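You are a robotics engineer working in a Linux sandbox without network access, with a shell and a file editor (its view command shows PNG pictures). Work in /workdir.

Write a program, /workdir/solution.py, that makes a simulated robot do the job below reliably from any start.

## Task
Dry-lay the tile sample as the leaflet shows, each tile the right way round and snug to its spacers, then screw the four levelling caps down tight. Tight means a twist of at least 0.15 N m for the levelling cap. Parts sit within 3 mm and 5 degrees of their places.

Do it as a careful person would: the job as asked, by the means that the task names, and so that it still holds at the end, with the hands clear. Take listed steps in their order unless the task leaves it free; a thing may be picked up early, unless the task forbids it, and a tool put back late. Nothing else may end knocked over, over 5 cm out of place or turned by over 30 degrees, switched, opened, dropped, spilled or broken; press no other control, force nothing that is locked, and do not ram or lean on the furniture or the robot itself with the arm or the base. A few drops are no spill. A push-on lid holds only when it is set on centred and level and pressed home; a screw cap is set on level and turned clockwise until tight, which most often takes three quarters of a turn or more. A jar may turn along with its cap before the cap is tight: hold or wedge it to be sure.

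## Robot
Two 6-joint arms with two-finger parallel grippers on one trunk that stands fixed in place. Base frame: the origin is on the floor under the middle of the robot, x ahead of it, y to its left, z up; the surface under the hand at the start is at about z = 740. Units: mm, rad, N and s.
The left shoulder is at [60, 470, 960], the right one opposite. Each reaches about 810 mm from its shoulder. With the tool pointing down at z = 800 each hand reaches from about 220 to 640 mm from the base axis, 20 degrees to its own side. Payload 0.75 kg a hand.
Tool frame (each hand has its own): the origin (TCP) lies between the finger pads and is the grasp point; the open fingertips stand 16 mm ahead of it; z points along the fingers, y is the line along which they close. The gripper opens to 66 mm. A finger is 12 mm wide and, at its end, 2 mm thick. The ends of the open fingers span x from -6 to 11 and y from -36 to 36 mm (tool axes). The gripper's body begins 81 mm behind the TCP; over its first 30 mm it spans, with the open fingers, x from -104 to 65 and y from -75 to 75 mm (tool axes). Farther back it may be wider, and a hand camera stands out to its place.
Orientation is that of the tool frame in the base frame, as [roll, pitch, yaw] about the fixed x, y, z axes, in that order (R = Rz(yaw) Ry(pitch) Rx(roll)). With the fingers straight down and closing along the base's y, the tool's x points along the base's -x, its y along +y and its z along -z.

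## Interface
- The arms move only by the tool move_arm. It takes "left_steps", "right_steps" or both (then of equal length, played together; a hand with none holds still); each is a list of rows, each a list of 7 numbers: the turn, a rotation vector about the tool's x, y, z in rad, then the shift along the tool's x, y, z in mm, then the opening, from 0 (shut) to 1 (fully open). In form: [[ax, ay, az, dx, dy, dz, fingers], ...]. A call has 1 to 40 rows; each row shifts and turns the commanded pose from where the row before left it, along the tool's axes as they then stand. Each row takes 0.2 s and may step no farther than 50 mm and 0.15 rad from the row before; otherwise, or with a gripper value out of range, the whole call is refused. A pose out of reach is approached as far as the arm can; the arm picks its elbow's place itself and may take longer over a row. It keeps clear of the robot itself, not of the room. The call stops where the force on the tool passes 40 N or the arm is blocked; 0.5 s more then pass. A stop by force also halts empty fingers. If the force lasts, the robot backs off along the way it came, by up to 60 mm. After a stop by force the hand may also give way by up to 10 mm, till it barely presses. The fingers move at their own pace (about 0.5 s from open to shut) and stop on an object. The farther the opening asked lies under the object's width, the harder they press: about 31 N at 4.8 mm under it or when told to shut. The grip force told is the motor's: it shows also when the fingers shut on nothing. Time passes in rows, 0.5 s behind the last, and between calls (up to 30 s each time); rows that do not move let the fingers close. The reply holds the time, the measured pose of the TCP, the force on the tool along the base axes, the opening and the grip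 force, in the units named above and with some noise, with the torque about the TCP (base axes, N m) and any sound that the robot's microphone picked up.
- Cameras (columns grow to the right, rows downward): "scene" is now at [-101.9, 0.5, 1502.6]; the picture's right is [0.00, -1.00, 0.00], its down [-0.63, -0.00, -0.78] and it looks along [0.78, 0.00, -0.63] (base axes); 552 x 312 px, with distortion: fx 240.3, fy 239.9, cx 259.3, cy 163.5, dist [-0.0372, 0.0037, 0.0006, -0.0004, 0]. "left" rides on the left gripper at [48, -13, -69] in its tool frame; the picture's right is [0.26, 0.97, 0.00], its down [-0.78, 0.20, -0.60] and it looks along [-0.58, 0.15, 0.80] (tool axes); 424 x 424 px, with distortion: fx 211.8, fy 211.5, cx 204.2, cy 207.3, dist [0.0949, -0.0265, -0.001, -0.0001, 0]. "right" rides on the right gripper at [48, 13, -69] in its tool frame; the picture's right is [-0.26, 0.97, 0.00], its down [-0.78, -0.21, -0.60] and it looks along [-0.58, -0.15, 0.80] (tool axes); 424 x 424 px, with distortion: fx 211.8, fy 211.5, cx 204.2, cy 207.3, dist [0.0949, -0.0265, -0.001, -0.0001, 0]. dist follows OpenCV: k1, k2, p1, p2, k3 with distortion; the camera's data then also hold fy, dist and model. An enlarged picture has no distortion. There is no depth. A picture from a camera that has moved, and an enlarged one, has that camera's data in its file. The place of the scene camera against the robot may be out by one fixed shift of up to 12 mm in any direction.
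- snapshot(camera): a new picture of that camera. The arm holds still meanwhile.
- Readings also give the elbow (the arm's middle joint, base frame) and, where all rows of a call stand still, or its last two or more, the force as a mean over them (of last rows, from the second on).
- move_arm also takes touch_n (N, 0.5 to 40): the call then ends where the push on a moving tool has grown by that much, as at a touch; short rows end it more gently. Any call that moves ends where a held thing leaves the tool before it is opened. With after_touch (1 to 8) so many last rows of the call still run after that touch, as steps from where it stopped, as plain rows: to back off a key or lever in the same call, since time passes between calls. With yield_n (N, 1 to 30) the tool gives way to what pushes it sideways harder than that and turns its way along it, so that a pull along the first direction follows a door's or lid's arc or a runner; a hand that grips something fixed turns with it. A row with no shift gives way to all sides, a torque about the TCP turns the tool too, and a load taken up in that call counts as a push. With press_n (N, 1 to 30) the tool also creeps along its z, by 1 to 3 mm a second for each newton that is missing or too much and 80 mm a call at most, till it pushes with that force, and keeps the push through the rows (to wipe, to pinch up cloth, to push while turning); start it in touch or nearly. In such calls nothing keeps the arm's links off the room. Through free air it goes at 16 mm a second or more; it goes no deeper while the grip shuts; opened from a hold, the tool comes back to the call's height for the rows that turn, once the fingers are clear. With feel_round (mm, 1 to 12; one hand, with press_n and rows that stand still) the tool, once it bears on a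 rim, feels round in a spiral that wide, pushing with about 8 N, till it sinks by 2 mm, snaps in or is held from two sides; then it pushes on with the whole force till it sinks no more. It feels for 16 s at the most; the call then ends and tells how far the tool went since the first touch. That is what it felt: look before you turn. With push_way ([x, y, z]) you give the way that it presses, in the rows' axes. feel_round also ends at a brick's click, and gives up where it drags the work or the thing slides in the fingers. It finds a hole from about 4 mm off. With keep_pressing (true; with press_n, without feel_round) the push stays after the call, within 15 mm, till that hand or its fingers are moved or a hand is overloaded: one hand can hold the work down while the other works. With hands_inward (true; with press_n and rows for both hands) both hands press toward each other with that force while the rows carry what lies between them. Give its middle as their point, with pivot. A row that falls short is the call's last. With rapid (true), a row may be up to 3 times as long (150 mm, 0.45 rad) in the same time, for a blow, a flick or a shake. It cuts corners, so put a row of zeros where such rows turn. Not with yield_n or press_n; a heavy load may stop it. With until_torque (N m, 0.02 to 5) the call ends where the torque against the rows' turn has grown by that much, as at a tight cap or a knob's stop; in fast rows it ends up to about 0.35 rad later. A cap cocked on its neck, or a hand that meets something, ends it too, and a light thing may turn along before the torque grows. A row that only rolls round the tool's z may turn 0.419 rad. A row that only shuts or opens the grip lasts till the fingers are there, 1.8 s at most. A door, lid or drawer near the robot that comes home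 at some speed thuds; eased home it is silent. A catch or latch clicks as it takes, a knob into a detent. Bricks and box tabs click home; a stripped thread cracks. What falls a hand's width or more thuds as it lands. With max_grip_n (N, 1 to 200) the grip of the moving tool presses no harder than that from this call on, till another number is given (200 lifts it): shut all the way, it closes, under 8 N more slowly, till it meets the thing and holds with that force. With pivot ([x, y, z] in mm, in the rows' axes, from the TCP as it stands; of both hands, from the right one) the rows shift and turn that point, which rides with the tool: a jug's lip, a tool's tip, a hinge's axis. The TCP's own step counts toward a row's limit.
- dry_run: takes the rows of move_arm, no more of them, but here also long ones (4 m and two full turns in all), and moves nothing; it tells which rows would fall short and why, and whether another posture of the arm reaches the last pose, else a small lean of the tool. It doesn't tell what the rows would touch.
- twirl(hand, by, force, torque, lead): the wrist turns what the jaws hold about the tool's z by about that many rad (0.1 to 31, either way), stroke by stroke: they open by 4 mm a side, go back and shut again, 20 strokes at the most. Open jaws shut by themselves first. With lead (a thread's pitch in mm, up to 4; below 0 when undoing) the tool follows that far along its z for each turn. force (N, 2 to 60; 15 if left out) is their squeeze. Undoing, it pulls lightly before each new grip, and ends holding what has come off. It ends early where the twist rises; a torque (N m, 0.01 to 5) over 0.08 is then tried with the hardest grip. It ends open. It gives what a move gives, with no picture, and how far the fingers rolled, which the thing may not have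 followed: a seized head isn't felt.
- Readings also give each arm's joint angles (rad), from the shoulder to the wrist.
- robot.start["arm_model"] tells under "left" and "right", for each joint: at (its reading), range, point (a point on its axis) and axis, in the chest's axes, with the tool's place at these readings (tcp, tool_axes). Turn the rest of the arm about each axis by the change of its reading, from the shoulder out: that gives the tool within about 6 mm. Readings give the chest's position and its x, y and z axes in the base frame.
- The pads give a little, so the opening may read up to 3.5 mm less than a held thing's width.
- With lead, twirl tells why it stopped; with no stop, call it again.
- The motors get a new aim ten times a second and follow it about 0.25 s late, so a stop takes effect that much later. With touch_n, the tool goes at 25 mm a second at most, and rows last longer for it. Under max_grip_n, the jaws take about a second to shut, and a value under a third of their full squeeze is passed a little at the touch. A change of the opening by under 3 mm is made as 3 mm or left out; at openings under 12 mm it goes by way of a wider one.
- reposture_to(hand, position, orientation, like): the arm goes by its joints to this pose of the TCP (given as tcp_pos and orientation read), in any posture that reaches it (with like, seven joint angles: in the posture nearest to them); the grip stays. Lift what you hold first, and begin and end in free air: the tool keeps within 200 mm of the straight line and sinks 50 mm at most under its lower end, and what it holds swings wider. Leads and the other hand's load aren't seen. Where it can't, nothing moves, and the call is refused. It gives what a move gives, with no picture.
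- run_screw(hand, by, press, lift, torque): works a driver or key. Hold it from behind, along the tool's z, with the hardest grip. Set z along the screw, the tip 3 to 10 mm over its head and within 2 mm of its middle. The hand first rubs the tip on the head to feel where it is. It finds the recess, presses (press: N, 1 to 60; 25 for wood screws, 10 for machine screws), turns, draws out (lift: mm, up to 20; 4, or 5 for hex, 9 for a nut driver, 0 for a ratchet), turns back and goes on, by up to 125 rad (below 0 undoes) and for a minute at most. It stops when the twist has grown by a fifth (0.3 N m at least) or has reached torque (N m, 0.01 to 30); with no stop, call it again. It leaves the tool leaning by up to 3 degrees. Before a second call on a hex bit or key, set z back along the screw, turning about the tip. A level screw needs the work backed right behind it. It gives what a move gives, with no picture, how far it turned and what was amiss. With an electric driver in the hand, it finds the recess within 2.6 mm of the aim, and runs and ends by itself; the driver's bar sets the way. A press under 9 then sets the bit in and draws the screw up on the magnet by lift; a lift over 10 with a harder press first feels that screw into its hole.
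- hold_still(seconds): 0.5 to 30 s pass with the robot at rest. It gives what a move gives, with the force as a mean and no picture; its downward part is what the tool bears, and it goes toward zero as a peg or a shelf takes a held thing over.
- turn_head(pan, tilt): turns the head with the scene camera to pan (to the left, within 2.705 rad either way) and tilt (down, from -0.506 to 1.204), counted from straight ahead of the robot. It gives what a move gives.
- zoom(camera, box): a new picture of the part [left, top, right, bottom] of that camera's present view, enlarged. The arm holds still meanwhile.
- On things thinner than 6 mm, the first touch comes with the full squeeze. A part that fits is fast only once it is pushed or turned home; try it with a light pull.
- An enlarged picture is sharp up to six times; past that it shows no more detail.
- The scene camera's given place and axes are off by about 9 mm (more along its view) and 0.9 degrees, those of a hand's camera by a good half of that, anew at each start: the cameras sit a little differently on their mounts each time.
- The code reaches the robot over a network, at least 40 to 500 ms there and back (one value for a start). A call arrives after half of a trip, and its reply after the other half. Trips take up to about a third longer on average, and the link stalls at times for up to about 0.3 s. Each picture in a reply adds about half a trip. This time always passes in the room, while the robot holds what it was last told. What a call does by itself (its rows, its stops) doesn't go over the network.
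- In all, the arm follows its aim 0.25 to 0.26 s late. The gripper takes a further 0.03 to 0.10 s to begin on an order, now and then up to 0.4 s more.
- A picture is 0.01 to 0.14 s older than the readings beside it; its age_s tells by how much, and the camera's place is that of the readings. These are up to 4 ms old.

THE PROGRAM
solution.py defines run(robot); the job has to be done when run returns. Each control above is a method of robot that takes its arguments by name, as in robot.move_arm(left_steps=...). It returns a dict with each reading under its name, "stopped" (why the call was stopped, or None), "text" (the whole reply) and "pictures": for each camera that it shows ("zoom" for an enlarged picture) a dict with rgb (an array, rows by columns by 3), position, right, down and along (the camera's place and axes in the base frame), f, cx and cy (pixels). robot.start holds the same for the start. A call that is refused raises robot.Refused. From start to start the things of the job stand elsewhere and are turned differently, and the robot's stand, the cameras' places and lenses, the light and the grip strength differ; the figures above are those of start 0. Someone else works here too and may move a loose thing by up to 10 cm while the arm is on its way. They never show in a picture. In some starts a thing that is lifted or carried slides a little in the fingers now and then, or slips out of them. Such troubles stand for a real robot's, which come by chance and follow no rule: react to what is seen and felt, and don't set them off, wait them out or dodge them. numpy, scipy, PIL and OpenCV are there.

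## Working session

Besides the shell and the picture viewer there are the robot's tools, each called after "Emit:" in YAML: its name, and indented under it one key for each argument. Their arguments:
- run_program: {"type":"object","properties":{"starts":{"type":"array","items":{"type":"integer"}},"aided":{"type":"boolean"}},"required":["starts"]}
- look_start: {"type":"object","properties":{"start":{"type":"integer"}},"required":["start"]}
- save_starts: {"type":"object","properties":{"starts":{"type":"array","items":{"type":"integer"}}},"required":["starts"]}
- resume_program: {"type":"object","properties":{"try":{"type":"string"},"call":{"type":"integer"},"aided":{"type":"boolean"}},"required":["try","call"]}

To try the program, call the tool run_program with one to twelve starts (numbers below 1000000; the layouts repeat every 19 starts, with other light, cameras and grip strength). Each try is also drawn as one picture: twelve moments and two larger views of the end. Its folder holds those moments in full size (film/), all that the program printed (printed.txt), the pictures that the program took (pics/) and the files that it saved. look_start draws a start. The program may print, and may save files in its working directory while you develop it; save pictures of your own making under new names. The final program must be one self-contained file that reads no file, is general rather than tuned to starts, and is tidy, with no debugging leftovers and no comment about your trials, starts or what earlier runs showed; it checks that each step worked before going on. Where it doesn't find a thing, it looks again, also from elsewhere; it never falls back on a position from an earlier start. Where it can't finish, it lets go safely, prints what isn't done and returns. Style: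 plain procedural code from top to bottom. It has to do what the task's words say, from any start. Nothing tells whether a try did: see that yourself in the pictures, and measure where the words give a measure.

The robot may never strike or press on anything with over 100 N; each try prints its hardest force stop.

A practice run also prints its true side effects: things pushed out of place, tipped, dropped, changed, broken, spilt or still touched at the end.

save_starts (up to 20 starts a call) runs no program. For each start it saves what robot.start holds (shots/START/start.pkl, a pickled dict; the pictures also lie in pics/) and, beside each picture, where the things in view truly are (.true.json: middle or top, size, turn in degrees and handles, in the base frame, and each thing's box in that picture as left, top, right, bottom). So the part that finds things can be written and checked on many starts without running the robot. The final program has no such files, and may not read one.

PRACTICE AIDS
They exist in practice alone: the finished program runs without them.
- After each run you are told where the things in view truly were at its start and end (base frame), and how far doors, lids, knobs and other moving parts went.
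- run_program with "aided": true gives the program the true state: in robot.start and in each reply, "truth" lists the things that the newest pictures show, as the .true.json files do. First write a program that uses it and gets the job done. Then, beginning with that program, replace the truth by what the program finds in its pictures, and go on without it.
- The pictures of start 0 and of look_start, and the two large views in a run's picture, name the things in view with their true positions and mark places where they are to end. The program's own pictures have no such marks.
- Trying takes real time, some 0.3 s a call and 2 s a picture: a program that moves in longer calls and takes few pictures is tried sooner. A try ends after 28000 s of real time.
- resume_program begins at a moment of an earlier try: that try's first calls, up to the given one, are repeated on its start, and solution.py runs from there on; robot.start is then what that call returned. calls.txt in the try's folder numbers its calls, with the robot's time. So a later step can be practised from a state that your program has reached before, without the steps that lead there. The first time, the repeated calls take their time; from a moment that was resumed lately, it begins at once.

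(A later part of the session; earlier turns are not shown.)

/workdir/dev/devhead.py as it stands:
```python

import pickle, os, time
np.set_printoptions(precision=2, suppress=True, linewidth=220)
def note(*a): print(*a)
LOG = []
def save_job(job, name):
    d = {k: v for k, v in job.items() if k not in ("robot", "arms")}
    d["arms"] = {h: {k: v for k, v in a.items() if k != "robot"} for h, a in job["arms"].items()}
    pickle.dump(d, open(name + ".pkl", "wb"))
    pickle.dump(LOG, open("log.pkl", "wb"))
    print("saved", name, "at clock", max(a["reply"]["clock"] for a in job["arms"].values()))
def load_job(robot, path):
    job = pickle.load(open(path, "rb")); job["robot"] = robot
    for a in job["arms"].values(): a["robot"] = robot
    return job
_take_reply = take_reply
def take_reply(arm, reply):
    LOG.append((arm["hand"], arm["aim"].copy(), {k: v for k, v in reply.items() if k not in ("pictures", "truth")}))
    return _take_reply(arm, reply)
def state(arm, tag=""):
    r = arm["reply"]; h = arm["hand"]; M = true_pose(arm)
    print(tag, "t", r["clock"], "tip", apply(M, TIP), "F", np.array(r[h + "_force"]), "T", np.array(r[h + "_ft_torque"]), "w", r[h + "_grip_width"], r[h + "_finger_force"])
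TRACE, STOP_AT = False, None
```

```bash
cd /workdir && f=runs/032_start0/printed.txt; a=$(grep -n "t 318" $f | cut -d: -f1); b=$(grep -n "t 376" $f | cut -d: -f1); sed -n "${a},${b}p" $f | grep -E "  slide|     at" | cut -c1-140; a=$(grep -n "t 493 " $f | cut -d: -f1); b=$(grep -n "t 536" $f | cut -d: -f1); sed -n "${a},${b}p" $f | grep -E "  slide|     at" | cut -c1-140
```

```text
  slide edge 0 [18.3   4.83 -4.6 ] slip [-1.2   0.53 -0.02] rim 6 room 6 t 318 [29.   3.5 -2.5]
     at [20.36  3.46 -4.29] lag -0.5 fr 6.2 F [-9.58 -4.43 19.  ] ur 0.84 rock -1 -4 roll -0.09
     at [22.45  3.47 -3.81] lag -0.5 fr 6.2 F [-15.99  -4.51  20.6 ] ur 0.75 rock 2 11 roll -0.14
     at [24.76  3.69 -3.3 ] lag -0.6 fr 6.1 F [-14.44  -4.48  19.5 ] ur 0.78 rock -33 -116 roll -0.05
     at [25.93  3.28 -2.92] lag -0.3 fr 6.2 F [-16.8   -3.96  20.  ] ur 0.82 rock -53 -68 roll -0.09
     at [27.95  2.96 -2.67] lag -0.4 fr 6.2 F [-8.25 -4.29 18.4 ] ur 0.80 rock -49 13 roll -0.24
     at [28.19  2.97 -2.63] lag -0.1 fr 6.2 F [-3.79 -3.74 18.7 ] ur 0.79 rock -57 -25 roll -0.21
     at [28.48  2.77 -2.64] lag 0.1 fr 6.2 F [-15.54  -4.05  19.5 ] ur 0.79 rock -68 -37 roll -0.21
  slide edge 0 [27.37  4.3  -3.03] slip [-1.55  0.77 -0.3 ] rim 7 room 10 t 327 [16.53  3.5  -2.5 ]
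     at [25.14  5.83 -2.67] lag 0.8 fr 6.2 F [ 8.22  5.43 13.6 ] ur -0.73 rock -93 -84 roll -0.12
     at [23.91  5.6  -2.29] lag 0.6 fr 6.3 F [ 4.68  6.43 12.5 ] ur -0.55 rock -123 -101 roll -0.17
     at [20.6   4.15 -2.29] lag 0.9 fr 6.2 F [14.49  6.02 12.8 ] ur -0.56 rock -108 52 roll -0.24
     at [19.28  3.83 -2.18] lag 0.6 fr 6.2 F [10.16  5.45 12.  ] ur -0.69 rock -109 -5 roll -0.25
     at [16.34  3.39 -2.36] lag 0.9 fr 6.2 F [17.11  5.57 12.2 ] ur -0.71 rock -86 79 roll -0.31
  slide edge 0 [17.99  5.99  4.83] slip [-1.25  5.2   6.81] rim 9 room 11 t 334 [23.29  1.42  3.71]
     at [19.73  3.77  4.85] lag -0.1 fr 5.9 F [-17.53  -0.63  21.  ] ur 1.00 rock -53 109 roll -0.31
     at [21.8   2.35  4.58] lag -0.4 fr 5.9 F [-17.15  -0.3   20.5 ] ur 1.00 rock -82 -97 roll -0.17
     at [22.99  1.35  4.54] lag -0.3 fr 5.9 F [-17.9   -0.02  20.7 ] ur 1.00 rock -82 -0 roll -0.20
  slide edge 0 [20.37 -1.44 -2.55] slip [-2.08  1.1  -0.19] rim 7 room 10 t 339 [16.29  3.5  -2.5 ]
     at [19.   -0.23 -2.55] lag -0.1 fr 6.0 F [17.51 -1.91 11.7 ] ur -0.98 rock -84 -4 roll -0.16
     at [17.72  1.7  -2.55] lag 0.1 fr 6.0 F [17.84 -1.39 13.  ] ur -0.97 rock -41 143 roll -0.22
     at [16.29  3.16 -2.46] lag 0.1 fr 6.0 F [18.23 -1.71 13.3 ] ur -0.98 rock -31 33 roll -0.20
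  slide edge 0 [18.74  4.21 -9.95] slip [-1.42  2.91 -7.81] rim 8 room 11 t 343 [25.73  3.73 -4.88]
     at [20.88  3.69 -8.54] lag -0.2 fr 6.1 F [-10.2   -2.73  20.6 ] ur 0.81 rock 2 111 roll -0.39
     at [23.28  3.73 -7.12] lag -0.3 fr 6.0 F [-16.13  -3.71  20.  ] ur 0.78 rock 21 63 roll -0.31
     at [25.13  3.33 -5.83] lag -0.4 fr 6.1 F [-15.66  -2.52  20.8 ] ur 0.80 rock -10 -103 roll -0.24
  slide edge 0 [21.01  2.73 -1.07] slip [-4.03  1.3  -2.96] rim 7 room 11 t 347 [15.54  3.5  -2.5 ]
     at [18.61  4.39 -1.38] lag 0.6 fr 6.2 F [15.5   3.25 11.8 ] ur -0.85 rock -9 3 roll -0.04
     at [15.59  4.17 -1.69] lag 1.0 fr 6.2 F [16.05  4.02 12.  ] ur -0.74 rock -9 -0 roll -0.11
  slide edge 0 [17.75  2.23 -1.63] slip [-3.36  1.23 -2.94] rim 7 room 6 t 351 [ 7.81  1.16 -2.5 ]
     at [14.9   1.81 -1.83] lag 0.6 fr 6.0 F [15.5   4.39 12.5 ] ur -0.70 rock -28 -64 roll 0.00
     at [13.78  2.   -1.75] lag 0.4 fr 6.0 F [16.76  5.08 12.  ] ur -0.71 rock -38 -34 roll -0.03
     at [12.29  1.59 -2.02] lag 0.1 fr 6.0 F [15.98  6.02 12.3 ] ur -0.68 rock -65 -89 roll -0.01
     at [10.89  1.37 -2.02] lag -0.2 fr 6.0 F [16.17  5.04 12.7 ] ur -0.70 rock -88 -76 roll -0.01
     at [ 9.67  1.55 -1.97] lag -0.4 fr 6.0 F [ 6.83  5.4  12.8 ] ur -0.71 rock -90 -5 roll -0.10
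     at [ 6.72  1.5  -2.04] lag 0.2 fr 6.1 F [17.16  5.3  11.5 ] ur -0.68 rock -85 17 roll -0.16
  slide edge 0 [ 8.59  1.97 -2.42] slip [-1.17  1.8  -3.35] rim 7 room 3 t 359 [ 7.09 -2.25 -2.5 ]
     at [ 8.84  1.58 -2.1 ] lag 0.3 fr 5.0 F [-9.7   7.11 20.2 ] ur 0.35 rock -131 -156 roll -0.05
     at [ 8.99  1.07 -1.89] lag 0.4 fr 5.3 F [-15.1    7.12  20.9 ] ur 0.30 rock -152 -68 roll -0.06
     at [ 9.04  0.77 -1.85] lag 0.6 fr 5.5 F [-14.75   7.02  21.5 ] ur 0.26 rock -170 -60 roll -0.06
     at [ 9.04  0.56 -1.63] lag 0.8 fr 5.8 F [-14.46   7.13  21.1 ] ur 0.24 rock -212 -141 roll -0.08
     at [ 9.32  0.06 -1.58] lag 0.7 fr 6.0 F [-14.15   7.53  21.5 ] ur 0.23 rock -258 -153 roll -0.09
     at [ 8.93 -1.73 -1.53] lag 0.4 fr 6.1 F [-9.42  8.26 20.5 ] ur 0.17 rock -246 41 roll -0.45
     at [ 8.91 -1.91 -1.4 ] lag 0.5 fr 6.2 F [-11.13   8.25  21.3 ] ur 0.14 rock -250 -14 roll -0.30
     at [ 9.02 -2.01 -1.47] lag 0.4 fr 6.3 F [-11.07   8.95  20.7 ] ur 0.13 rock -255 -18 roll -0.25
     at [ 9.06 -2.01 -1.41] lag 0.5 fr 6.4 F [-13.23   6.71  20.1 ] ur 0.11 rock -234 72 roll -0.28
     at [ 9.06 -2.11 -1.41] lag 0.5 fr 6.6 F [-13.53   7.51  19.1 ] ur 0.11 rock -228 19 roll -0.28
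     at [ 9.16 -2.11 -1.41] lag 0.5 fr 6.7 F [-13.81   7.54  20.5 ] ur 0.10 rock -208 66 roll -0.28
     at [ 9.18 -2.21 -1.4 ] lag 0.5 fr 6.8 F [-15.27   6.94  21.4 ] ur 0.09 rock -200 28 roll -0.22
     at [ 9.2  -2.41 -1.36] lag 0.4 fr 6.9 F [-4.66  8.38 20.4 ] ur 0.08 rock -224 -79 roll -0.19
  slide edge 0 [10.28 -2.53 -2.46] slip [-0.16  1.66 -4.4 ] rim 7 room 1 t 376 [ 6.35 -1.75 -1.48]
  slide edge 1 [ 7.73 -1.91 -3.05] slip [ 0.54  1.64 -0.61] rim 8 room 6 t 493 [-2.5   0.    0.92]
     at [ 7.5  -2.53 -2.18] lag 0.0 fr 6.2 F [-15.38   4.92  21.7 ] ur 0.48 rock 46 209 roll -0.26
     at [ 7.2  -2.48 -2.01] lag 0.4 fr 6.2 F [-11.53   6.54  19.6 ] ur 0.40 rock -0 -154 roll 0.07
     at [ 6.77 -2.7  -1.92] lag 0.6 fr 6.3 F [-13.58   6.66  20.1 ] ur 0.40 rock -21 -70 roll 0.06
     at [ 6.22 -2.72 -1.84] lag 0.9 fr 6.3 F [-14.73   5.83  23.1 ] ur 0.39 rock 27 162 roll -0.09
     at [ 5.89 -2.59 -1.62] lag 1.3 fr 6.3 F [-12.04   6.5   22.7 ] ur 0.39 rock 20 -24 roll -0.11
     at [ 5.5  -2.54 -1.7 ] lag 1.6 fr 6.3 F [-13.77   7.01  21.6 ] ur 0.39 rock -2 -74 roll -0.06
     at [ 4.62 -3.07 -1.03] lag 1.5 fr 6.5 F [-13.2    6.31  22.8 ] ur 0.39 rock 4 20 roll -0.12
     at [ 4.2  -3.12 -0.9 ] lag 1.8 fr 6.5 F [-18.67   7.08  23.  ] ur 0.38 rock 8 13 roll -0.08
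     at [ 3.34 -3.14 -0.61] lag 1.9 fr 6.6 F [-18.89   7.15  23.7 ] ur 0.38 rock 8 1 roll -0.06
     at [ 2.43 -3.26 -0.12] lag 2.0 fr 6.7 F [-15.69   7.2   22.5 ] ur 0.38 rock 40 107 roll -0.30
     at [ 1.5  -3.71  0.31] lag 1.9 fr 6.9 F [-18.06   5.34  21.7 ] ur 0.38 rock 72 107 roll -0.15
     at [ 0.32 -3.82  0.79] lag 1.8 fr 7.0 F [-17.96   6.58  22.4 ] ur 0.37 rock 77 15 roll -0.09
     at [-0.8  -4.09  0.78] lag 1.7 fr 7.1 F [-18.28   7.87  21.7 ] ur 0.37 rock 81 15 roll -0.10
     at [-1.22 -4.07  0.89] lag 2.0 fr 7.2 F [-16.56   7.22  22.3 ] ur 0.37 rock 79 -7 roll -0.12
     at [-1.43 -4.26  0.88] lag 2.3 fr 7.2 F [-17.12   7.4   21.5 ] ur 0.37 rock 77 -7 roll -0.12
     at [-3.77 -4.63  0.78] lag 1.6 fr 7.5 F [-17.36   7.17  22.  ] ur 0.37 rock 91 46 roll -0.08
  slide edge 1 [ 1.41 -2.2  -3.51] slip [ 5.98  3.62 -4.78] rim 4 room 10 t 514 [8.   0.   1.05]
     at [ 3.34  0.72 -2.43] lag 0.9 fr 6.3 F [16.16 -2.73 12.2 ] ur -0.85 rock 90 -2 roll -0.06
     at [ 5.3   0.74 -1.27] lag 0.9 fr 6.3 F [11.89 -2.82 12.2 ] ur -0.66 rock 87 -11 roll -0.12
     at [8.44 0.79 0.23] lag 1.2 fr 6.2 F [11.12 -2.59 13.4 ] ur -0.72 rock 41 -155 roll -0.01
  slide edge 1 [ 7.69 -0.83 -0.12] slip [ 4.79  2.3  -5.22] rim 5 room 1 t 518 [-2.5   0.    0.04]
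     at [ 8.1  -1.11  0.02] lag 1.1 fr 6.1 F [-10.93   6.91  18.4 ] ur 0.57 rock -21 -205 roll 0.03
     at [ 7.78 -1.13  0.  ] lag 1.6 fr 6.1 F [-16.42   6.77  21.7 ] ur 0.54 rock -80 -197 roll 0.03
     at [ 7.51 -1.39  0.41] lag 2.0 fr 6.1 F [-16.38   5.63  21.2 ] ur 0.54 rock -102 -72 roll -0.04
     at [ 6.06 -1.79  0.5 ] lag 1.9 fr 6.3 F [-15.8    5.84  22.6 ] ur 0.50 rock -125 -79 roll -0.06
     at [ 5.95 -1.85  0.63] lag 2.3 fr 6.3 F [-16.16   7.36  23.2 ] ur 0.44 rock -177 -174 roll -0.02
     at [ 4.82 -2.06  0.69] lag 2.3 fr 6.4 F [-17.69   6.98  22.4 ] ur 0.43 rock -225 -160 roll -0.04
     at [ 3.13 -2.28  0.88] lag 2.1 fr 6.6 F [-17.52   6.58  23.4 ] ur 0.40 rock -124 338 roll -0.31
     at [ 2.25 -2.56  0.75] lag 2.1 fr 6.7 F [-18.26   7.91  22.4 ] ur 0.39 rock -122 6 roll -0.11
     at [ 1.68 -2.66  0.53] lag 2.3 fr 6.8 F [-19.1    7.33  22.2 ] ur 0.39 rock 15 456 roll 0.05
     at [ 0.5  -2.96  0.28] lag 2.1 fr 7.0 F [-14.21   5.68  21.2 ] ur 0.39 rock 132 392 roll 0.16
     at [ 0.32 -3.01  0.2 ] lag 2.5 fr 7.0 F [-17.66   7.61  21.1 ] ur 0.38 rock 252 398 roll 0.36
     at [-0.3  -3.08 -0.38] lag 2.7 fr 7.1 F [-13.68   6.12  21.4 ] ur 0.38 rock 423 571 roll 0.45
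     at [-1.95 -3.15 -0.79] lag 2.5 fr 7.2 F [-14.19   7.77  20.7 ] ur 0.38 rock 459 122 roll 0.76
     at [-2.21 -3.36 -1.09] lag 2.5 fr 7.3 F [-12.33   6.19  20.5 ] ur 0.38 rock 478 63 roll 0.82
  slide edge 1 [ 4.68 -0.96 -0.99] slip [12.03  3.99 -4.97] rim -2 room 2 t 536 [ 0.72 -0.43 -0.28]
```

```bash
cd /workdir && f=runs/032_start0/printed.txt; a=$(grep -n "t 318" $f | cut -d: -f1); b=$(grep -n "t 359" $f | cut -d: -f1); sed -n "$((a-3)),${b}p" $f | grep -E "measure|board" | cut -c1-140; grep -E " (31[0-9]|32[0-9]|33[0-9]|34[0-9])\.[0-9] s snap" runs/032_start0/calls.txt; ls runs/032_start0/pics | sed -n 70,90p; cat dev/mont.py
```

```text
  measure edge share 0.91 [ 0.14  0.57  0.3  -0.21 -0.12 -0.02]
  board 46 [-0.24  1.66  0.57 -0.19 -0.   -0.08] [0.09 0.25 0.24]
  measure edge share 0.99 [-0.35  0.24  0.29 -0.2  -0.07 -0.29]
  board 18 [ 0.54  0.22  0.13 -0.1  -0.02  0.02] [0.92 0.86 0.64]
  measure edge share 0.85 [0.28 4.43 0.32 0.55 1.01 7.07]
  board 47 [-0.66  2.12  0.5  -0.19 -0.06 -0.04] [0.1  0.19 0.21]
  measure edge share 0.98 [-1.32 -3.97  0.57 -0.05 -0.14 -6.96]
  board 35 [ 0.96  0.72 -0.32 -0.12 -0.08  0.05] [0.95 0.71 0.59]
  measure edge share 0.88 [ 0.65  1.81  1.03 -2.15  2.96 -7.52]
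  board 42 [-0.78  1.61  0.58 -0.09  0.04 -0.08] [0.1  0.21 0.24]
  measure edge share 0.99 [-2.36 -1.95  1.26 -0.   -0.17  4.82]
  board 31 [ 0.8   0.38 -0.07 -0.03 -0.03  0.01] [0.97 0.69 0.61]
  measure edge share 0.95 [ 0.67 -0.03  0.22 -0.07 -0.24  0.02]
  board 40 [-0.69  2.32  0.36 -0.17 -0.1  -0.03] [0.12 0.18 0.23]
  measure edge share 0.91 [ 2.15  0.69  0.83 -0.04 -0.06 -0.41]
  board 73 [-0.39  2.5   0.42 -0.12 -0.06 -0.06] [0.15 0.17 0.19]
164 313.1 s snapshot
168 318.2 s snapshot
176 327.7 s snapshot
182 334.8 s snapshot
186 339.1 s snapshot
190 343.4 s snapshot
194 347.6 s snapshot
1036_zoom.png
1037_zoom.json
1037_zoom.png
1039_zoom.json
1039_zoom.png
1048_zoom.json
1048_zoom.png
1049_right.json
1049_right.png
1056_zoom.json
1056_zoom.png
1057_right.json
1057_right.png
1075_zoom.json
1075_zoom.png
107_left.json
107_left.png
1179_zoom.json
1179_zoom.png
1180_zoom.json
1180_zoom.png
import sys
from PIL import Image
def mont(ims,cols,out,scale=1):
    ims=[Image.open(i) if isinstance(i,str) else (i if isinstance(i,Image.Image) else Image.fromarray(i)) for i in ims]
    if scale!=1: ims=[i.resize((int(i.width*scale),int(i.height*scale)),Image.LANCZOS) for i in ims]
    w=max(i.width for i in ims);h=max(i.height for i in ims)
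    m=Image.new('RGB',(w*cols,h*((len(ims)+cols-1)//cols)))
    for k,x in enumerate(ims): m.paste(x,(k%cols*w,k//cols*h))
    m.save(out)
if __name__=='__main__': mont(sys.argv[3:],int(sys.argv[1]),'/workdir/t.png',float(sys.argv[2]))
```

```bash
cd /workdir; wc -l src/*.py; cat build.sh; cat dev/r2.py; cat src/a_geom.py
```

```text
  156 src/a_geom.py
  266 src/b_vision.py
  321 src/c_arm.py
  286 src/d_look.py
  235 src/e_plan.py
   87 src/f_carry.py
  184 src/g_slide.py
   90 src/h_cap.py
   84 src/z_main.py
 1709 total
#!/bin/bash
# build.sh [main.py] : dev build
cd /workdir; cat src/[a-z]_*.py dev/devhead.py $1 > solution.py; python3 -c "import ast;ast.parse(open('solution.py').read())"
TRACE = True
ATTEMPTS = 5
_run = run
def run(robot):
    try:
        _run(robot)
    finally:
        print("\n" * 3000)
"""Dry-lays the tile sample and screws its four levelling caps down.

Lengths are in mm, angles in rad, poses are 4x4 matrices in the base frame.
"""
import collections
import functools
import itertools

import cv2
import numpy as np
from numpy.linalg import inv, norm
from scipy.ndimage import gaussian_filter1d
from scipy.optimize import least_squares
from scipy.spatial.transform import Rotation

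DEG = np.pi / 180
QUARTER = np.pi / 2
UP = np.array([0.0, 0.0, 1.0])

# The kit.
TABLE_Z = 740.0
BOARD_HALF, BOARD_Z = 130.0, 752.0
TILE_HALF, TILE_THICK, PITCH = 29.0, 16.0, 61.0
FACE_Z = BOARD_Z + TILE_THICK
SPACER_ARM, POST_RADIUS, POST_TOP, THREAD_START, THREAD_PITCH = 12.5, 4.1, 23.0, 9.0, 3.0
CAP_HEIGHT, CAP_RADIUS, FLANGE_RADIUS, FLANGE_HEIGHT, BORE_RADIUS = 28.0, 15.05, 18.0, 5.9, 4.42

# The robot.
SIDE = {"left": -1, "right": 1}
UPPER_ARM, FOREARM, HAND, ELBOW_SET = 305.85, 300.0, 199.8, 0.196
WRIST_REACH = 599.0
FULL_OPEN = 66.0
TIP = np.array([4.4, 0.0, 15.0])
TIP_HALF_WIDTH = 5.0


# ---------------------------------------------------------------- geometry

def rot_x(a):
    c, s = np.cos(a), np.sin(a)
    return np.array([[1, 0, 0], [0, c, -s], [0, s, c]])


def rot_y(a):
    c, s = np.cos(a), np.sin(a)
    return np.array([[c, 0, s], [0, 1, 0], [-s, 0, c]])


def rot_z(a):
    c, s = np.cos(a), np.sin(a)
    return np.array([[c, -s, 0], [s, c, 0], [0, 0, 1]])


def rotvec(R):
    return Rotation.from_matrix(R[:3, :3]).as_rotvec()


def pose(R=np.eye(3), p=(0, 0, 0)):
    M = np.eye(4)
    M[:3, :3], M[:3, 3] = R, p
    return M


def shift(x, y, z):
    return pose(p=(x, y, z))


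def flat(x, y, z, yaw=0.0):
    return pose(rot_z(yaw), (x, y, z))


def nudge(v):
    """The pose of a shift v[:3] and a rotation vector v[3:6]."""
    return pose(cv2.Rodrigues(np.array(v[3:6], float))[0], v[:3])


def difference(A, B):
    """The nudge that takes A to B, in A's axes."""
    D = inv(A) @ B
    return np.r_[D[:3, 3], rotvec(D)]


def apply(M, P):
    return np.asarray(P, float) @ M[:3, :3].T + M[:3, 3]


def wrap(a):
    return (a + np.pi) % (2 * np.pi) - np.pi


def yaw_of(M):
    return np.arctan2(M[1, 0], M[0, 0])


def tilt_of(M):
    return np.arccos(np.clip(M[2, 2], -1, 1))


def leaning(heading, lean):
    """Tool axes with the fingers down, closing level, their tips leaning towards the heading."""
    return rot_z(heading) @ rot_y(-lean) @ np.diag([-1.0, 1.0, -1.0])


def heading_of(M):
    return np.arctan2(-M[0, 1], M[1, 1])


def tool_at(point, R, in_tool=TIP):
    """The tool pose with axes R that puts a point of the tool at a point of the room."""
    return pose(R, np.asarray(point, float) - R @ in_tool)


# ---------------------------------------------------------------- arm kinematics

def shoulder(hand):
    return np.array([60.0, -470.0 * SIDE[hand], 960.0])


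def bearing(hand, point):
    d = np.asarray(point)[:2] - shoulder(hand)[:2]
    return np.arctan2(d[1], d[0])


def forward(hand, q):
    s = SIDE[hand]
    upper = rot_z(s * q[0]) @ rot_y(q[1] + ELBOW_SET - QUARTER)
    fore = rot_z(s * q[0]) @ rot_y(q[1] + q[2] - QUARTER)
    tool = fore @ rot_x(s * q[3]) @ rot_y(q[4]) @ rot_x(s * q[5])
    p = shoulder(hand) + UPPER_ARM * upper[:, 0] + FOREARM * fore[:, 0] + HAND * tool[:, 0]
    return pose(tool @ rot_y(QUARTER), p)


def wrist_of(M):
    return M[:3, 3] - HAND * M[:3, 2]


def joints_for(hand, M):
    s = SIDE[hand]
    w = wrist_of(M) - shoulder(hand)
    d = norm(w)
    bend = np.arccos(np.clip((d * d - UPPER_ARM ** 2 - FOREARM ** 2) / (2 * UPPER_ARM * FOREARM), -1, 1))
    rise = np.arcsin(w[2] / d) + np.arctan2(FOREARM * np.sin(bend), UPPER_ARM + FOREARM * np.cos(bend))
    waist, lift, elbow = np.arctan2(w[1], w[0]), QUARTER - ELBOW_SET - rise, bend + ELBOW_SET
    W = (rot_z(waist) @ rot_y(lift + elbow - QUARTER)).T @ M[:3, :3] @ rot_y(-QUARTER)
    return np.array([s * waist, lift, elbow, s * np.arctan2(W[1, 0], -W[2, 0]),
                     np.arccos(np.clip(W[0, 0], -1, 1)), s * np.arctan2(W[0, 1], W[0, 2])])


def jacobian(hand, q, in_tool=TIP):
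    """How a point of the tool shifts and the tool turns with each joint, in base axes."""
    M = forward(hand, q)
    columns = []
    for step in np.eye(6) * 1e-5:
        N = forward(hand, q + step)
        columns.append(np.r_[apply(N, in_tool) - apply(M, in_tool), rotvec(N[:3, :3] @ M[:3, :3].T)])
    return np.array(columns).T / 1e-5
```

```bash
cd /workdir; cat src/b_vision.py
```

```text
# ---------------------------------------------------------------- what the parts look like

COLOURS = {"teal": (62, 104, 98), "cream": (212, 188, 156), "yellow": (215, 155, 52), "red": (166, 79, 54),
           "board": (150, 158, 130), "screw": (48, 46, 42), "wood": (140, 108, 78), "side": (70, 76, 58),
           "cap": (195, 48, 42), "cap side": (115, 24, 20), "bore": (50, 12, 10)}
RINGS = ((74.0, "teal", "cream"), (78.25, "cream", "teal"), (83.25, "teal", "cream"))
STARS = ((70.25, 18.08, "cream", "teal"), (60.2, 14.15, "yellow", "cream"))
FANS = ((13.2, "teal", "cream"), (20.28, "cream", "red"), (34.27, "red", "cream"))
DOT_RADIUS, SCREW_AT, SCREW_RADIUS = 13.17, 118.3, 3.8
HOME = {"centre": (0, 0), "edge": (PITCH, 0), "corner": (PITCH, PITCH)}


def log_colour(rgb):
    return np.log(np.asarray(rgb, np.float32) + 8)


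def marks(points, tangents, left, right):
    """Rows of point, tangent and log colour step from left to right; no right means 'less red'."""
    step = log_colour(COLOURS[right]) - log_colour(COLOURS[left]) if right else np.array([-0.6, 0.3, 0.3])
    n = len(points)
    return np.c_[points, tangents, np.tile(step, (n, 1)), np.full(n, right is None)]


def line_marks(a, b, left, right, n):
    a, b = np.array(a, float), np.array(b, float)
    return marks(a + (np.arange(n)[:, None] + 0.5) / n * (b - a), np.tile((b - a) / norm(b - a), (n, 1)), left, right)


def arc_marks(centre, radius, start, end, inside, outside, n):
    a = (start + (end - start) * (np.arange(n) + 0.5) / n) * DEG
    return marks(np.array(centre) + radius * np.c_[np.cos(a), np.sin(a), 0 * a],
                 np.c_[-np.sin(a), np.cos(a), 0 * a], inside, outside)


def moved_marks(M, E):
    return np.c_[apply(M, E[:, :3]), E[:, 3:6] @ M[:3, :3].T, E[:, 6:]]


def star_marks(origin, start, end, n):
    rows = []
    for tip, notch, inside, outside in STARS:
        a, b = (np.array([x - origin, notch * (tip - x) / (tip - notch), 0])
                for x in (max(start, notch + 1.5), min(end, tip - 5)))
        rows += [line_marks(b, a, inside, outside, n), line_marks(a * (1, -1, 1), b * (1, -1, 1), inside, outside, n)]
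    return rows


def board_marks():
    rim, low = BOARD_HALF, -TILE_THICK
    quarter = np.vstack(star_marks(0, 0, 27.5, 6) + [
        arc_marks((0, 0, 0), DOT_RADIUS, 0, 90, "red", "yellow", 8),
        arc_marks((SCREW_AT, SCREW_AT, low + 0.35), SCREW_RADIUS, 0, 360, "screw", "board", 10),
        line_marks((rim, 4 - rim, low), (rim, rim - 4, low), "board", "wood", 22),
        line_marks((rim, 4 - rim, low), (rim, rim - 4, low), "board", "side", 14)])
    return np.vstack([moved_marks(flat(0, 0, 0, k * QUARTER), quarter) for k in range(4)])


# A tile's frame is at the middle of its face; x points out of the pattern, for a corner tile y as well.
MARKS = {
    "centre": board_marks(),
    "edge": np.vstack(star_marks(PITCH, 33.5, 99, 12)
                      + [arc_marks((-PITCH, 0, 0), r, -18.5, 18.5, a, b, 20) for r, a, b in RINGS]),
    "corner": np.vstack([arc_marks((-PITCH, -PITCH, 0), r, 27, 63, a, b, 18) for r, a, b in RINGS]
                        + [arc_marks((TILE_HALF, TILE_HALF, 0), r, 188, 262, a, b, int(0.7 * r)) for r, a, b in FANS]),
}


def cap_marks(seen_from):
    """Edges of a cap, whose frame is at the middle of its top, as seen from a point given in that frame."""
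    low, ledge = -CAP_HEIGHT, FLANGE_HEIGHT - CAP_HEIGHT
    side = np.arccos(min(1.0, CAP_RADIUS / max(norm(seen_from[:2]), 1e-6)))
    near = min(side / DEG, 75.0)
    rows = [arc_marks((0, 0, 0), CAP_RADIUS, -near, near, "cap", "cap side", 20),
            arc_marks((0, 0, 0), CAP_RADIUS, 105, 255, "cap", None, 20),
            arc_marks((0, 0, 0), BORE_RADIUS, 0, 360, "bore", "cap", 16),
            arc_marks((0, 0, low), FLANGE_RADIUS, -near, near, "cap", None, 24),
            arc_marks((0, 0, ledge), FLANGE_RADIUS, -near, near, "cap", "cap side", 20)]
    x, y = CAP_RADIUS * np.cos(side), CAP_RADIUS * np.sin(side)
    rows += [line_marks((x, y, -12), (x, y, -1), "cap", None, 6), line_marks((x, -y, -1), (x, -y, -12), "cap", None, 6)]
    return moved_marks(flat(0, 0, 0, np.arctan2(seen_from[1], seen_from[0])), np.vstack(rows))


def pattern(x, y):
    """The colours of the finished sample at points counted from its middle."""
    rgb = np.empty(x.shape + (3,), np.float32)
    rgb[:] = COLOURS["cream"]
    far, near = np.maximum(abs(x), abs(y)), np.minimum(abs(x), abs(y))
    for r, inside, _ in RINGS[::-1]:
        rgb[np.hypot(x, y) < r] = COLOURS[inside]
    for r, inside, _ in FANS[::-1]:
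        rgb[np.hypot(far - PITCH - TILE_HALF, near - PITCH - TILE_HALF) < r] = COLOURS[inside]
    for tip, notch, inside, _ in STARS:
        rgb[near < notch * (tip - far) / (tip - notch)] = COLOURS[inside]
    rgb[np.hypot(x, y) < DOT_RADIUS] = COLOURS["red"]
    return rgb


# ---------------------------------------------------------------- measuring in pictures

def given_camera(pic):
    u, _, v = np.linalg.svd(np.c_[pic["right"], pic["down"], pic["along"]])
    return pose(u @ v, pic["position"])


def project(pic, P):
    """Pixels of points given in the camera's frame."""
    z = np.maximum(P[..., 2], 1e-3)
    x, y = P[..., 0] / z, P[..., 1] / z
    if pic.get("dist") is not None:
        k1, k2, p1, p2, k3 = pic["dist"]
        r2 = np.minimum(x * x + y * y, 3.0)
        g = 1 + r2 * (k1 + r2 * (k2 + r2 * k3))
        x, y = x * g + 2 * p1 * x * y + p2 * (r2 + 2 * x * x), y * g + p1 * (r2 + 2 * y * y) + 2 * p2 * x * y
    return np.stack([pic["cx"] + pic["f"] * x, pic["cy"] + pic.get("fy", pic["f"]) * y], -1)


def sample(pic, uv, border=cv2.BORDER_REPLICATE):
    uv = np.clip(uv, -1e4, 1e4).astype(np.float32)
    return cv2.remap(pic["rgb"].astype(np.float32), uv[..., 0], uv[..., 1], cv2.INTER_LINEAR, borderMode=border)


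def in_sight(pic, P, uv):
    """Which points, given in the camera's frame and as pixels, are in the picture and not behind a finger."""
    rows, columns = pic["rgb"].shape[:2]
    inside = (uv > 3).all(1) & (uv < (columns - 4, rows - 4)).all(1) & (P[:, 2] > 0.55 * norm(P, axis=1))
    if "hidden" in pic:
        u, v = np.round(uv[inside]).astype(int).T
        inside[inside] = pic["hidden"][v, u] == 0
    return inside


def find_edges(pic, M, E, reach):
    """Seeks each mark of a model at pose M (camera frame) across its edge; gives hit, pixel and normal."""
    P = apply(M, E[:, :3])
    uv = project(pic, P)
    t = project(pic, P + 0.1 * E[:, 3:6] @ M[:3, :3].T) - uv
    t /= norm(t, axis=1, keepdims=True) + 1e-12
    n = np.c_[-t[:, 1], t[:, 0]]
    s = np.arange(-2 * (int(reach) + 4), 2 * (int(reach) + 4) + 1) / 2
    across = uv[:, None] + s[None, :, None] * n[:, None]
    profile = sum(sample(pic, across + k * t[:, None]) for k in (-1, 0, 1)) / 3
    logs = log_colour(profile)
    step = np.zeros_like(logs)
    step[:, 3:-3] = logs[:, 6:] - logs[:, :-6]
    hue_only = E[:, 9] > 0
    step[hue_only] -= step[hue_only].mean(2, keepdims=True)
    size = norm(E[:, 6:9], axis=1)[:, None]
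    along = (step * E[:, None, 6:9]).sum(2) / size
    slope = norm(gaussian_filter1d(profile, 1.5, axis=1, order=1), axis=2)
    ok = np.zeros(slope.shape, bool)
    ok[:, 1:-1] = (slope[:, 1:-1] > slope[:, :-2]) & (slope[:, 1:-1] >= slope[:, 2:])
    ok &= (along > np.where(hue_only, 0.7, 0.82)[:, None] * norm(step, axis=2)) & (abs(s) <= reach)
    ok &= (along > 0.25 * size) & (along < 2.2 * size)
    i = np.arange(len(E))
    j = np.where(ok, np.minimum(along / size, 0.7) - 0.3 * abs(s) / reach, -9).argmax(1).clip(1, len(s) - 2)
    before, peak, after = slope[i, j - 1], slope[i, j], slope[i, j + 1]
    found = uv + (s[j] + 0.25 * (before - after) / np.minimum(before - 2 * peak + after, -1e-6))[:, None] * n
    return ok[i, j] & in_sight(pic, P, found), found, n


def fit_marks(pic, camera, M, E, spread, reaches=(6, 3, 2)):
    """Moves pose M, within its spread, till its marks lie on the picture's edges.

    Gives the pose, which marks were matched, and the pose's covariance.
    """
    spread = np.maximum(np.array(spread, float), 1e-6)
    seen = inv(camera) @ M
    x = np.zeros(6)

    def misses(x, points, found, n):
        return ((project(pic, apply(seen @ nudge(x * spread), points)) - found) * n).sum(1)

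    for reach in reaches:
        hit, found, n = find_edges(pic, seen @ nudge(x * spread), E, reach)
        data = E[hit, :3], found[hit], n[hit]
        for scale in (reach / 2, reach / 3, reach / 5, reach / 5):
            e = misses(x, *data)
            J = np.array([misses(x + d, *data) - e for d in np.eye(6) * 1e-3]).T / 1e-3
            w = 1 / (1 + (e / scale) ** 2) / 0.7 ** 2
            H = J.T @ (J * w[:, None]) + np.eye(6)
            x = x - np.linalg.solve(H, J.T @ (w * e) + x)
    hit[hit] = abs(misses(x, *data)) < 0.8
    return M @ nudge(x * spread), hit, inv(H) * np.outer(spread, spread)


def plan_view(pic, camera, middle, half, scale):
    """The picture as seen from above on the level of 'middle'; rows run along y, columns along x."""
    xs, ys = (middle[k] + scale * np.arange(-int(half[k] / scale), int(half[k] / scale) + 1) for k in (0, 1))
    X, Y = np.meshgrid(xs, ys)
    P = apply(inv(camera), np.dstack([X, Y, np.full(X.shape, middle[2])]))
    return xs, ys, sample(pic, project(pic, P), cv2.BORDER_CONSTANT)


def colour_features(rgb):
    logs = log_colour(rgb)
    return np.dstack([logs[..., 0] - logs[..., 1], logs[..., 1] - logs[..., 2], 0.6 * logs[..., 1]])


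def peaks(score, count, gap):
    score = score.copy()
    for _ in range(count):
        i, j = np.unravel_index(score.argmax(), score.shape)
        yield i, j, score[i, j]
        score[max(0, i - gap):i + gap + 1, max(0, j - gap):j + gap + 1] = -9


def tile_candidates(pic, camera, kind, middle, half, yaws, count, scale=1.5):
    """Likely poses of a tile, by matching its pattern in a plan view."""
    xs, ys, rgb = plan_view(pic, camera, middle, np.add(half, TILE_HALF), scale)
    features = colour_features(rgb)
    lit = rgb.max(2) > 38
    if not lit.any():
        return []
    features[~lit] = features[lit].mean(0)
    features = cv2.GaussianBlur(features, (0, 0), 1.2 / scale)
    k = int(24 / scale)
    X, Y = np.meshgrid(*[scale * np.arange(-k, k + 1)] * 2)
    scores = []
    for yaw in yaws:
        c, s = np.cos(yaw), np.sin(yaw)
        x, y = (np.clip(v, -TILE_HALF, TILE_HALF) for v in (c * X + s * Y, c * Y - s * X))
        template = cv2.GaussianBlur(colour_features(pattern(x + HOME[kind][0], y + HOME[kind][1])), (0, 0), 1.5 / scale)
        scores.append(cv2.matchTemplate(features, template, cv2.TM_CCOEFF_NORMED))
    scores = np.array(scores)
    return [flat(xs[j + k], ys[i + k], middle[2], yaws[scores[:, i, j].argmax()])
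            for i, j, value in peaks(scores.max(0), count, k) if value > 0.3]


def cap_candidates(pic, camera, middle, half, count):
    """Likely poses of upright caps, by matching their outline with what is deep red in a plan view."""
    xs, ys, rgb = plan_view(pic, camera, middle, np.add(half, 70), 1.0)
    red = (colour_features(rgb)[..., 0] > 0.95).astype(np.float32)
    poses = []
    _, labels, stats, centres = cv2.connectedComponentsWithStats(red.astype(np.uint8))
    for label in 1 + np.argsort(-stats[1:, 4])[:count]:
        if stats[label, 4] < 250:
            break
        ray = np.r_[centres[label] + (xs[0], ys[0]), middle[2]] - camera[:3, 3]
        foot = np.clip(ray[:2] * CAP_HEIGHT / (ray[2] - CAP_HEIGHT), -42, 42)
        X, Y = np.meshgrid(*[np.arange(-60.0, 61)] * 2)
        outline = np.hypot(X - foot[0], Y - foot[1]) < FLANGE_RADIUS - 1
        for t in np.linspace(0, 1, 8):
            outline |= np.hypot(X - t * foot[0], Y - t * foot[1]) < CAP_RADIUS
        score = cv2.filter2D((labels == label).astype(np.float32), -1, outline / np.float32(outline.sum()),
                             borderType=cv2.BORDER_CONSTANT)
        n = max(1, int(round(stats[label, 4] / outline.sum())))
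        poses += [flat(xs[j], ys[i], middle[2]) for i, j, _ in peaks(score, n, 28)]
    return poses


def marks_of(kind, M, camera):
    return cap_marks(apply(inv(M), camera[:3, 3])) if kind == "cap" else MARKS[kind]


def fit_part(pic, camera, kind, M, spread, reach_mm=6.0):
    """Fits a tile, a cap or the board; gives the pose, the share of its visible marks matched and the covariance."""
    pixels_per_mm = pic["f"] / max(apply(inv(camera), M[:3, 3])[2], 30.0)
    reach = float(np.clip(reach_mm * pixels_per_mm, 3, 24))
    reaches = [r for r in (reach, reach / 2, reach / 4) if r > 2.5] + [2.5, 2]
    E = marks_of(kind, M, camera)
    M, hit, covariance = fit_marks(pic, camera, M, E, spread, reaches)
    P = apply(inv(camera) @ M, E[:, :3])
    if "dump" in globals(): dump(pic, camera, M, kind, E, hit)  #DEV
    return M, hit.sum() / max(in_sight(pic, P, project(pic, P)).sum(), 0.5 * len(E)), covariance
```

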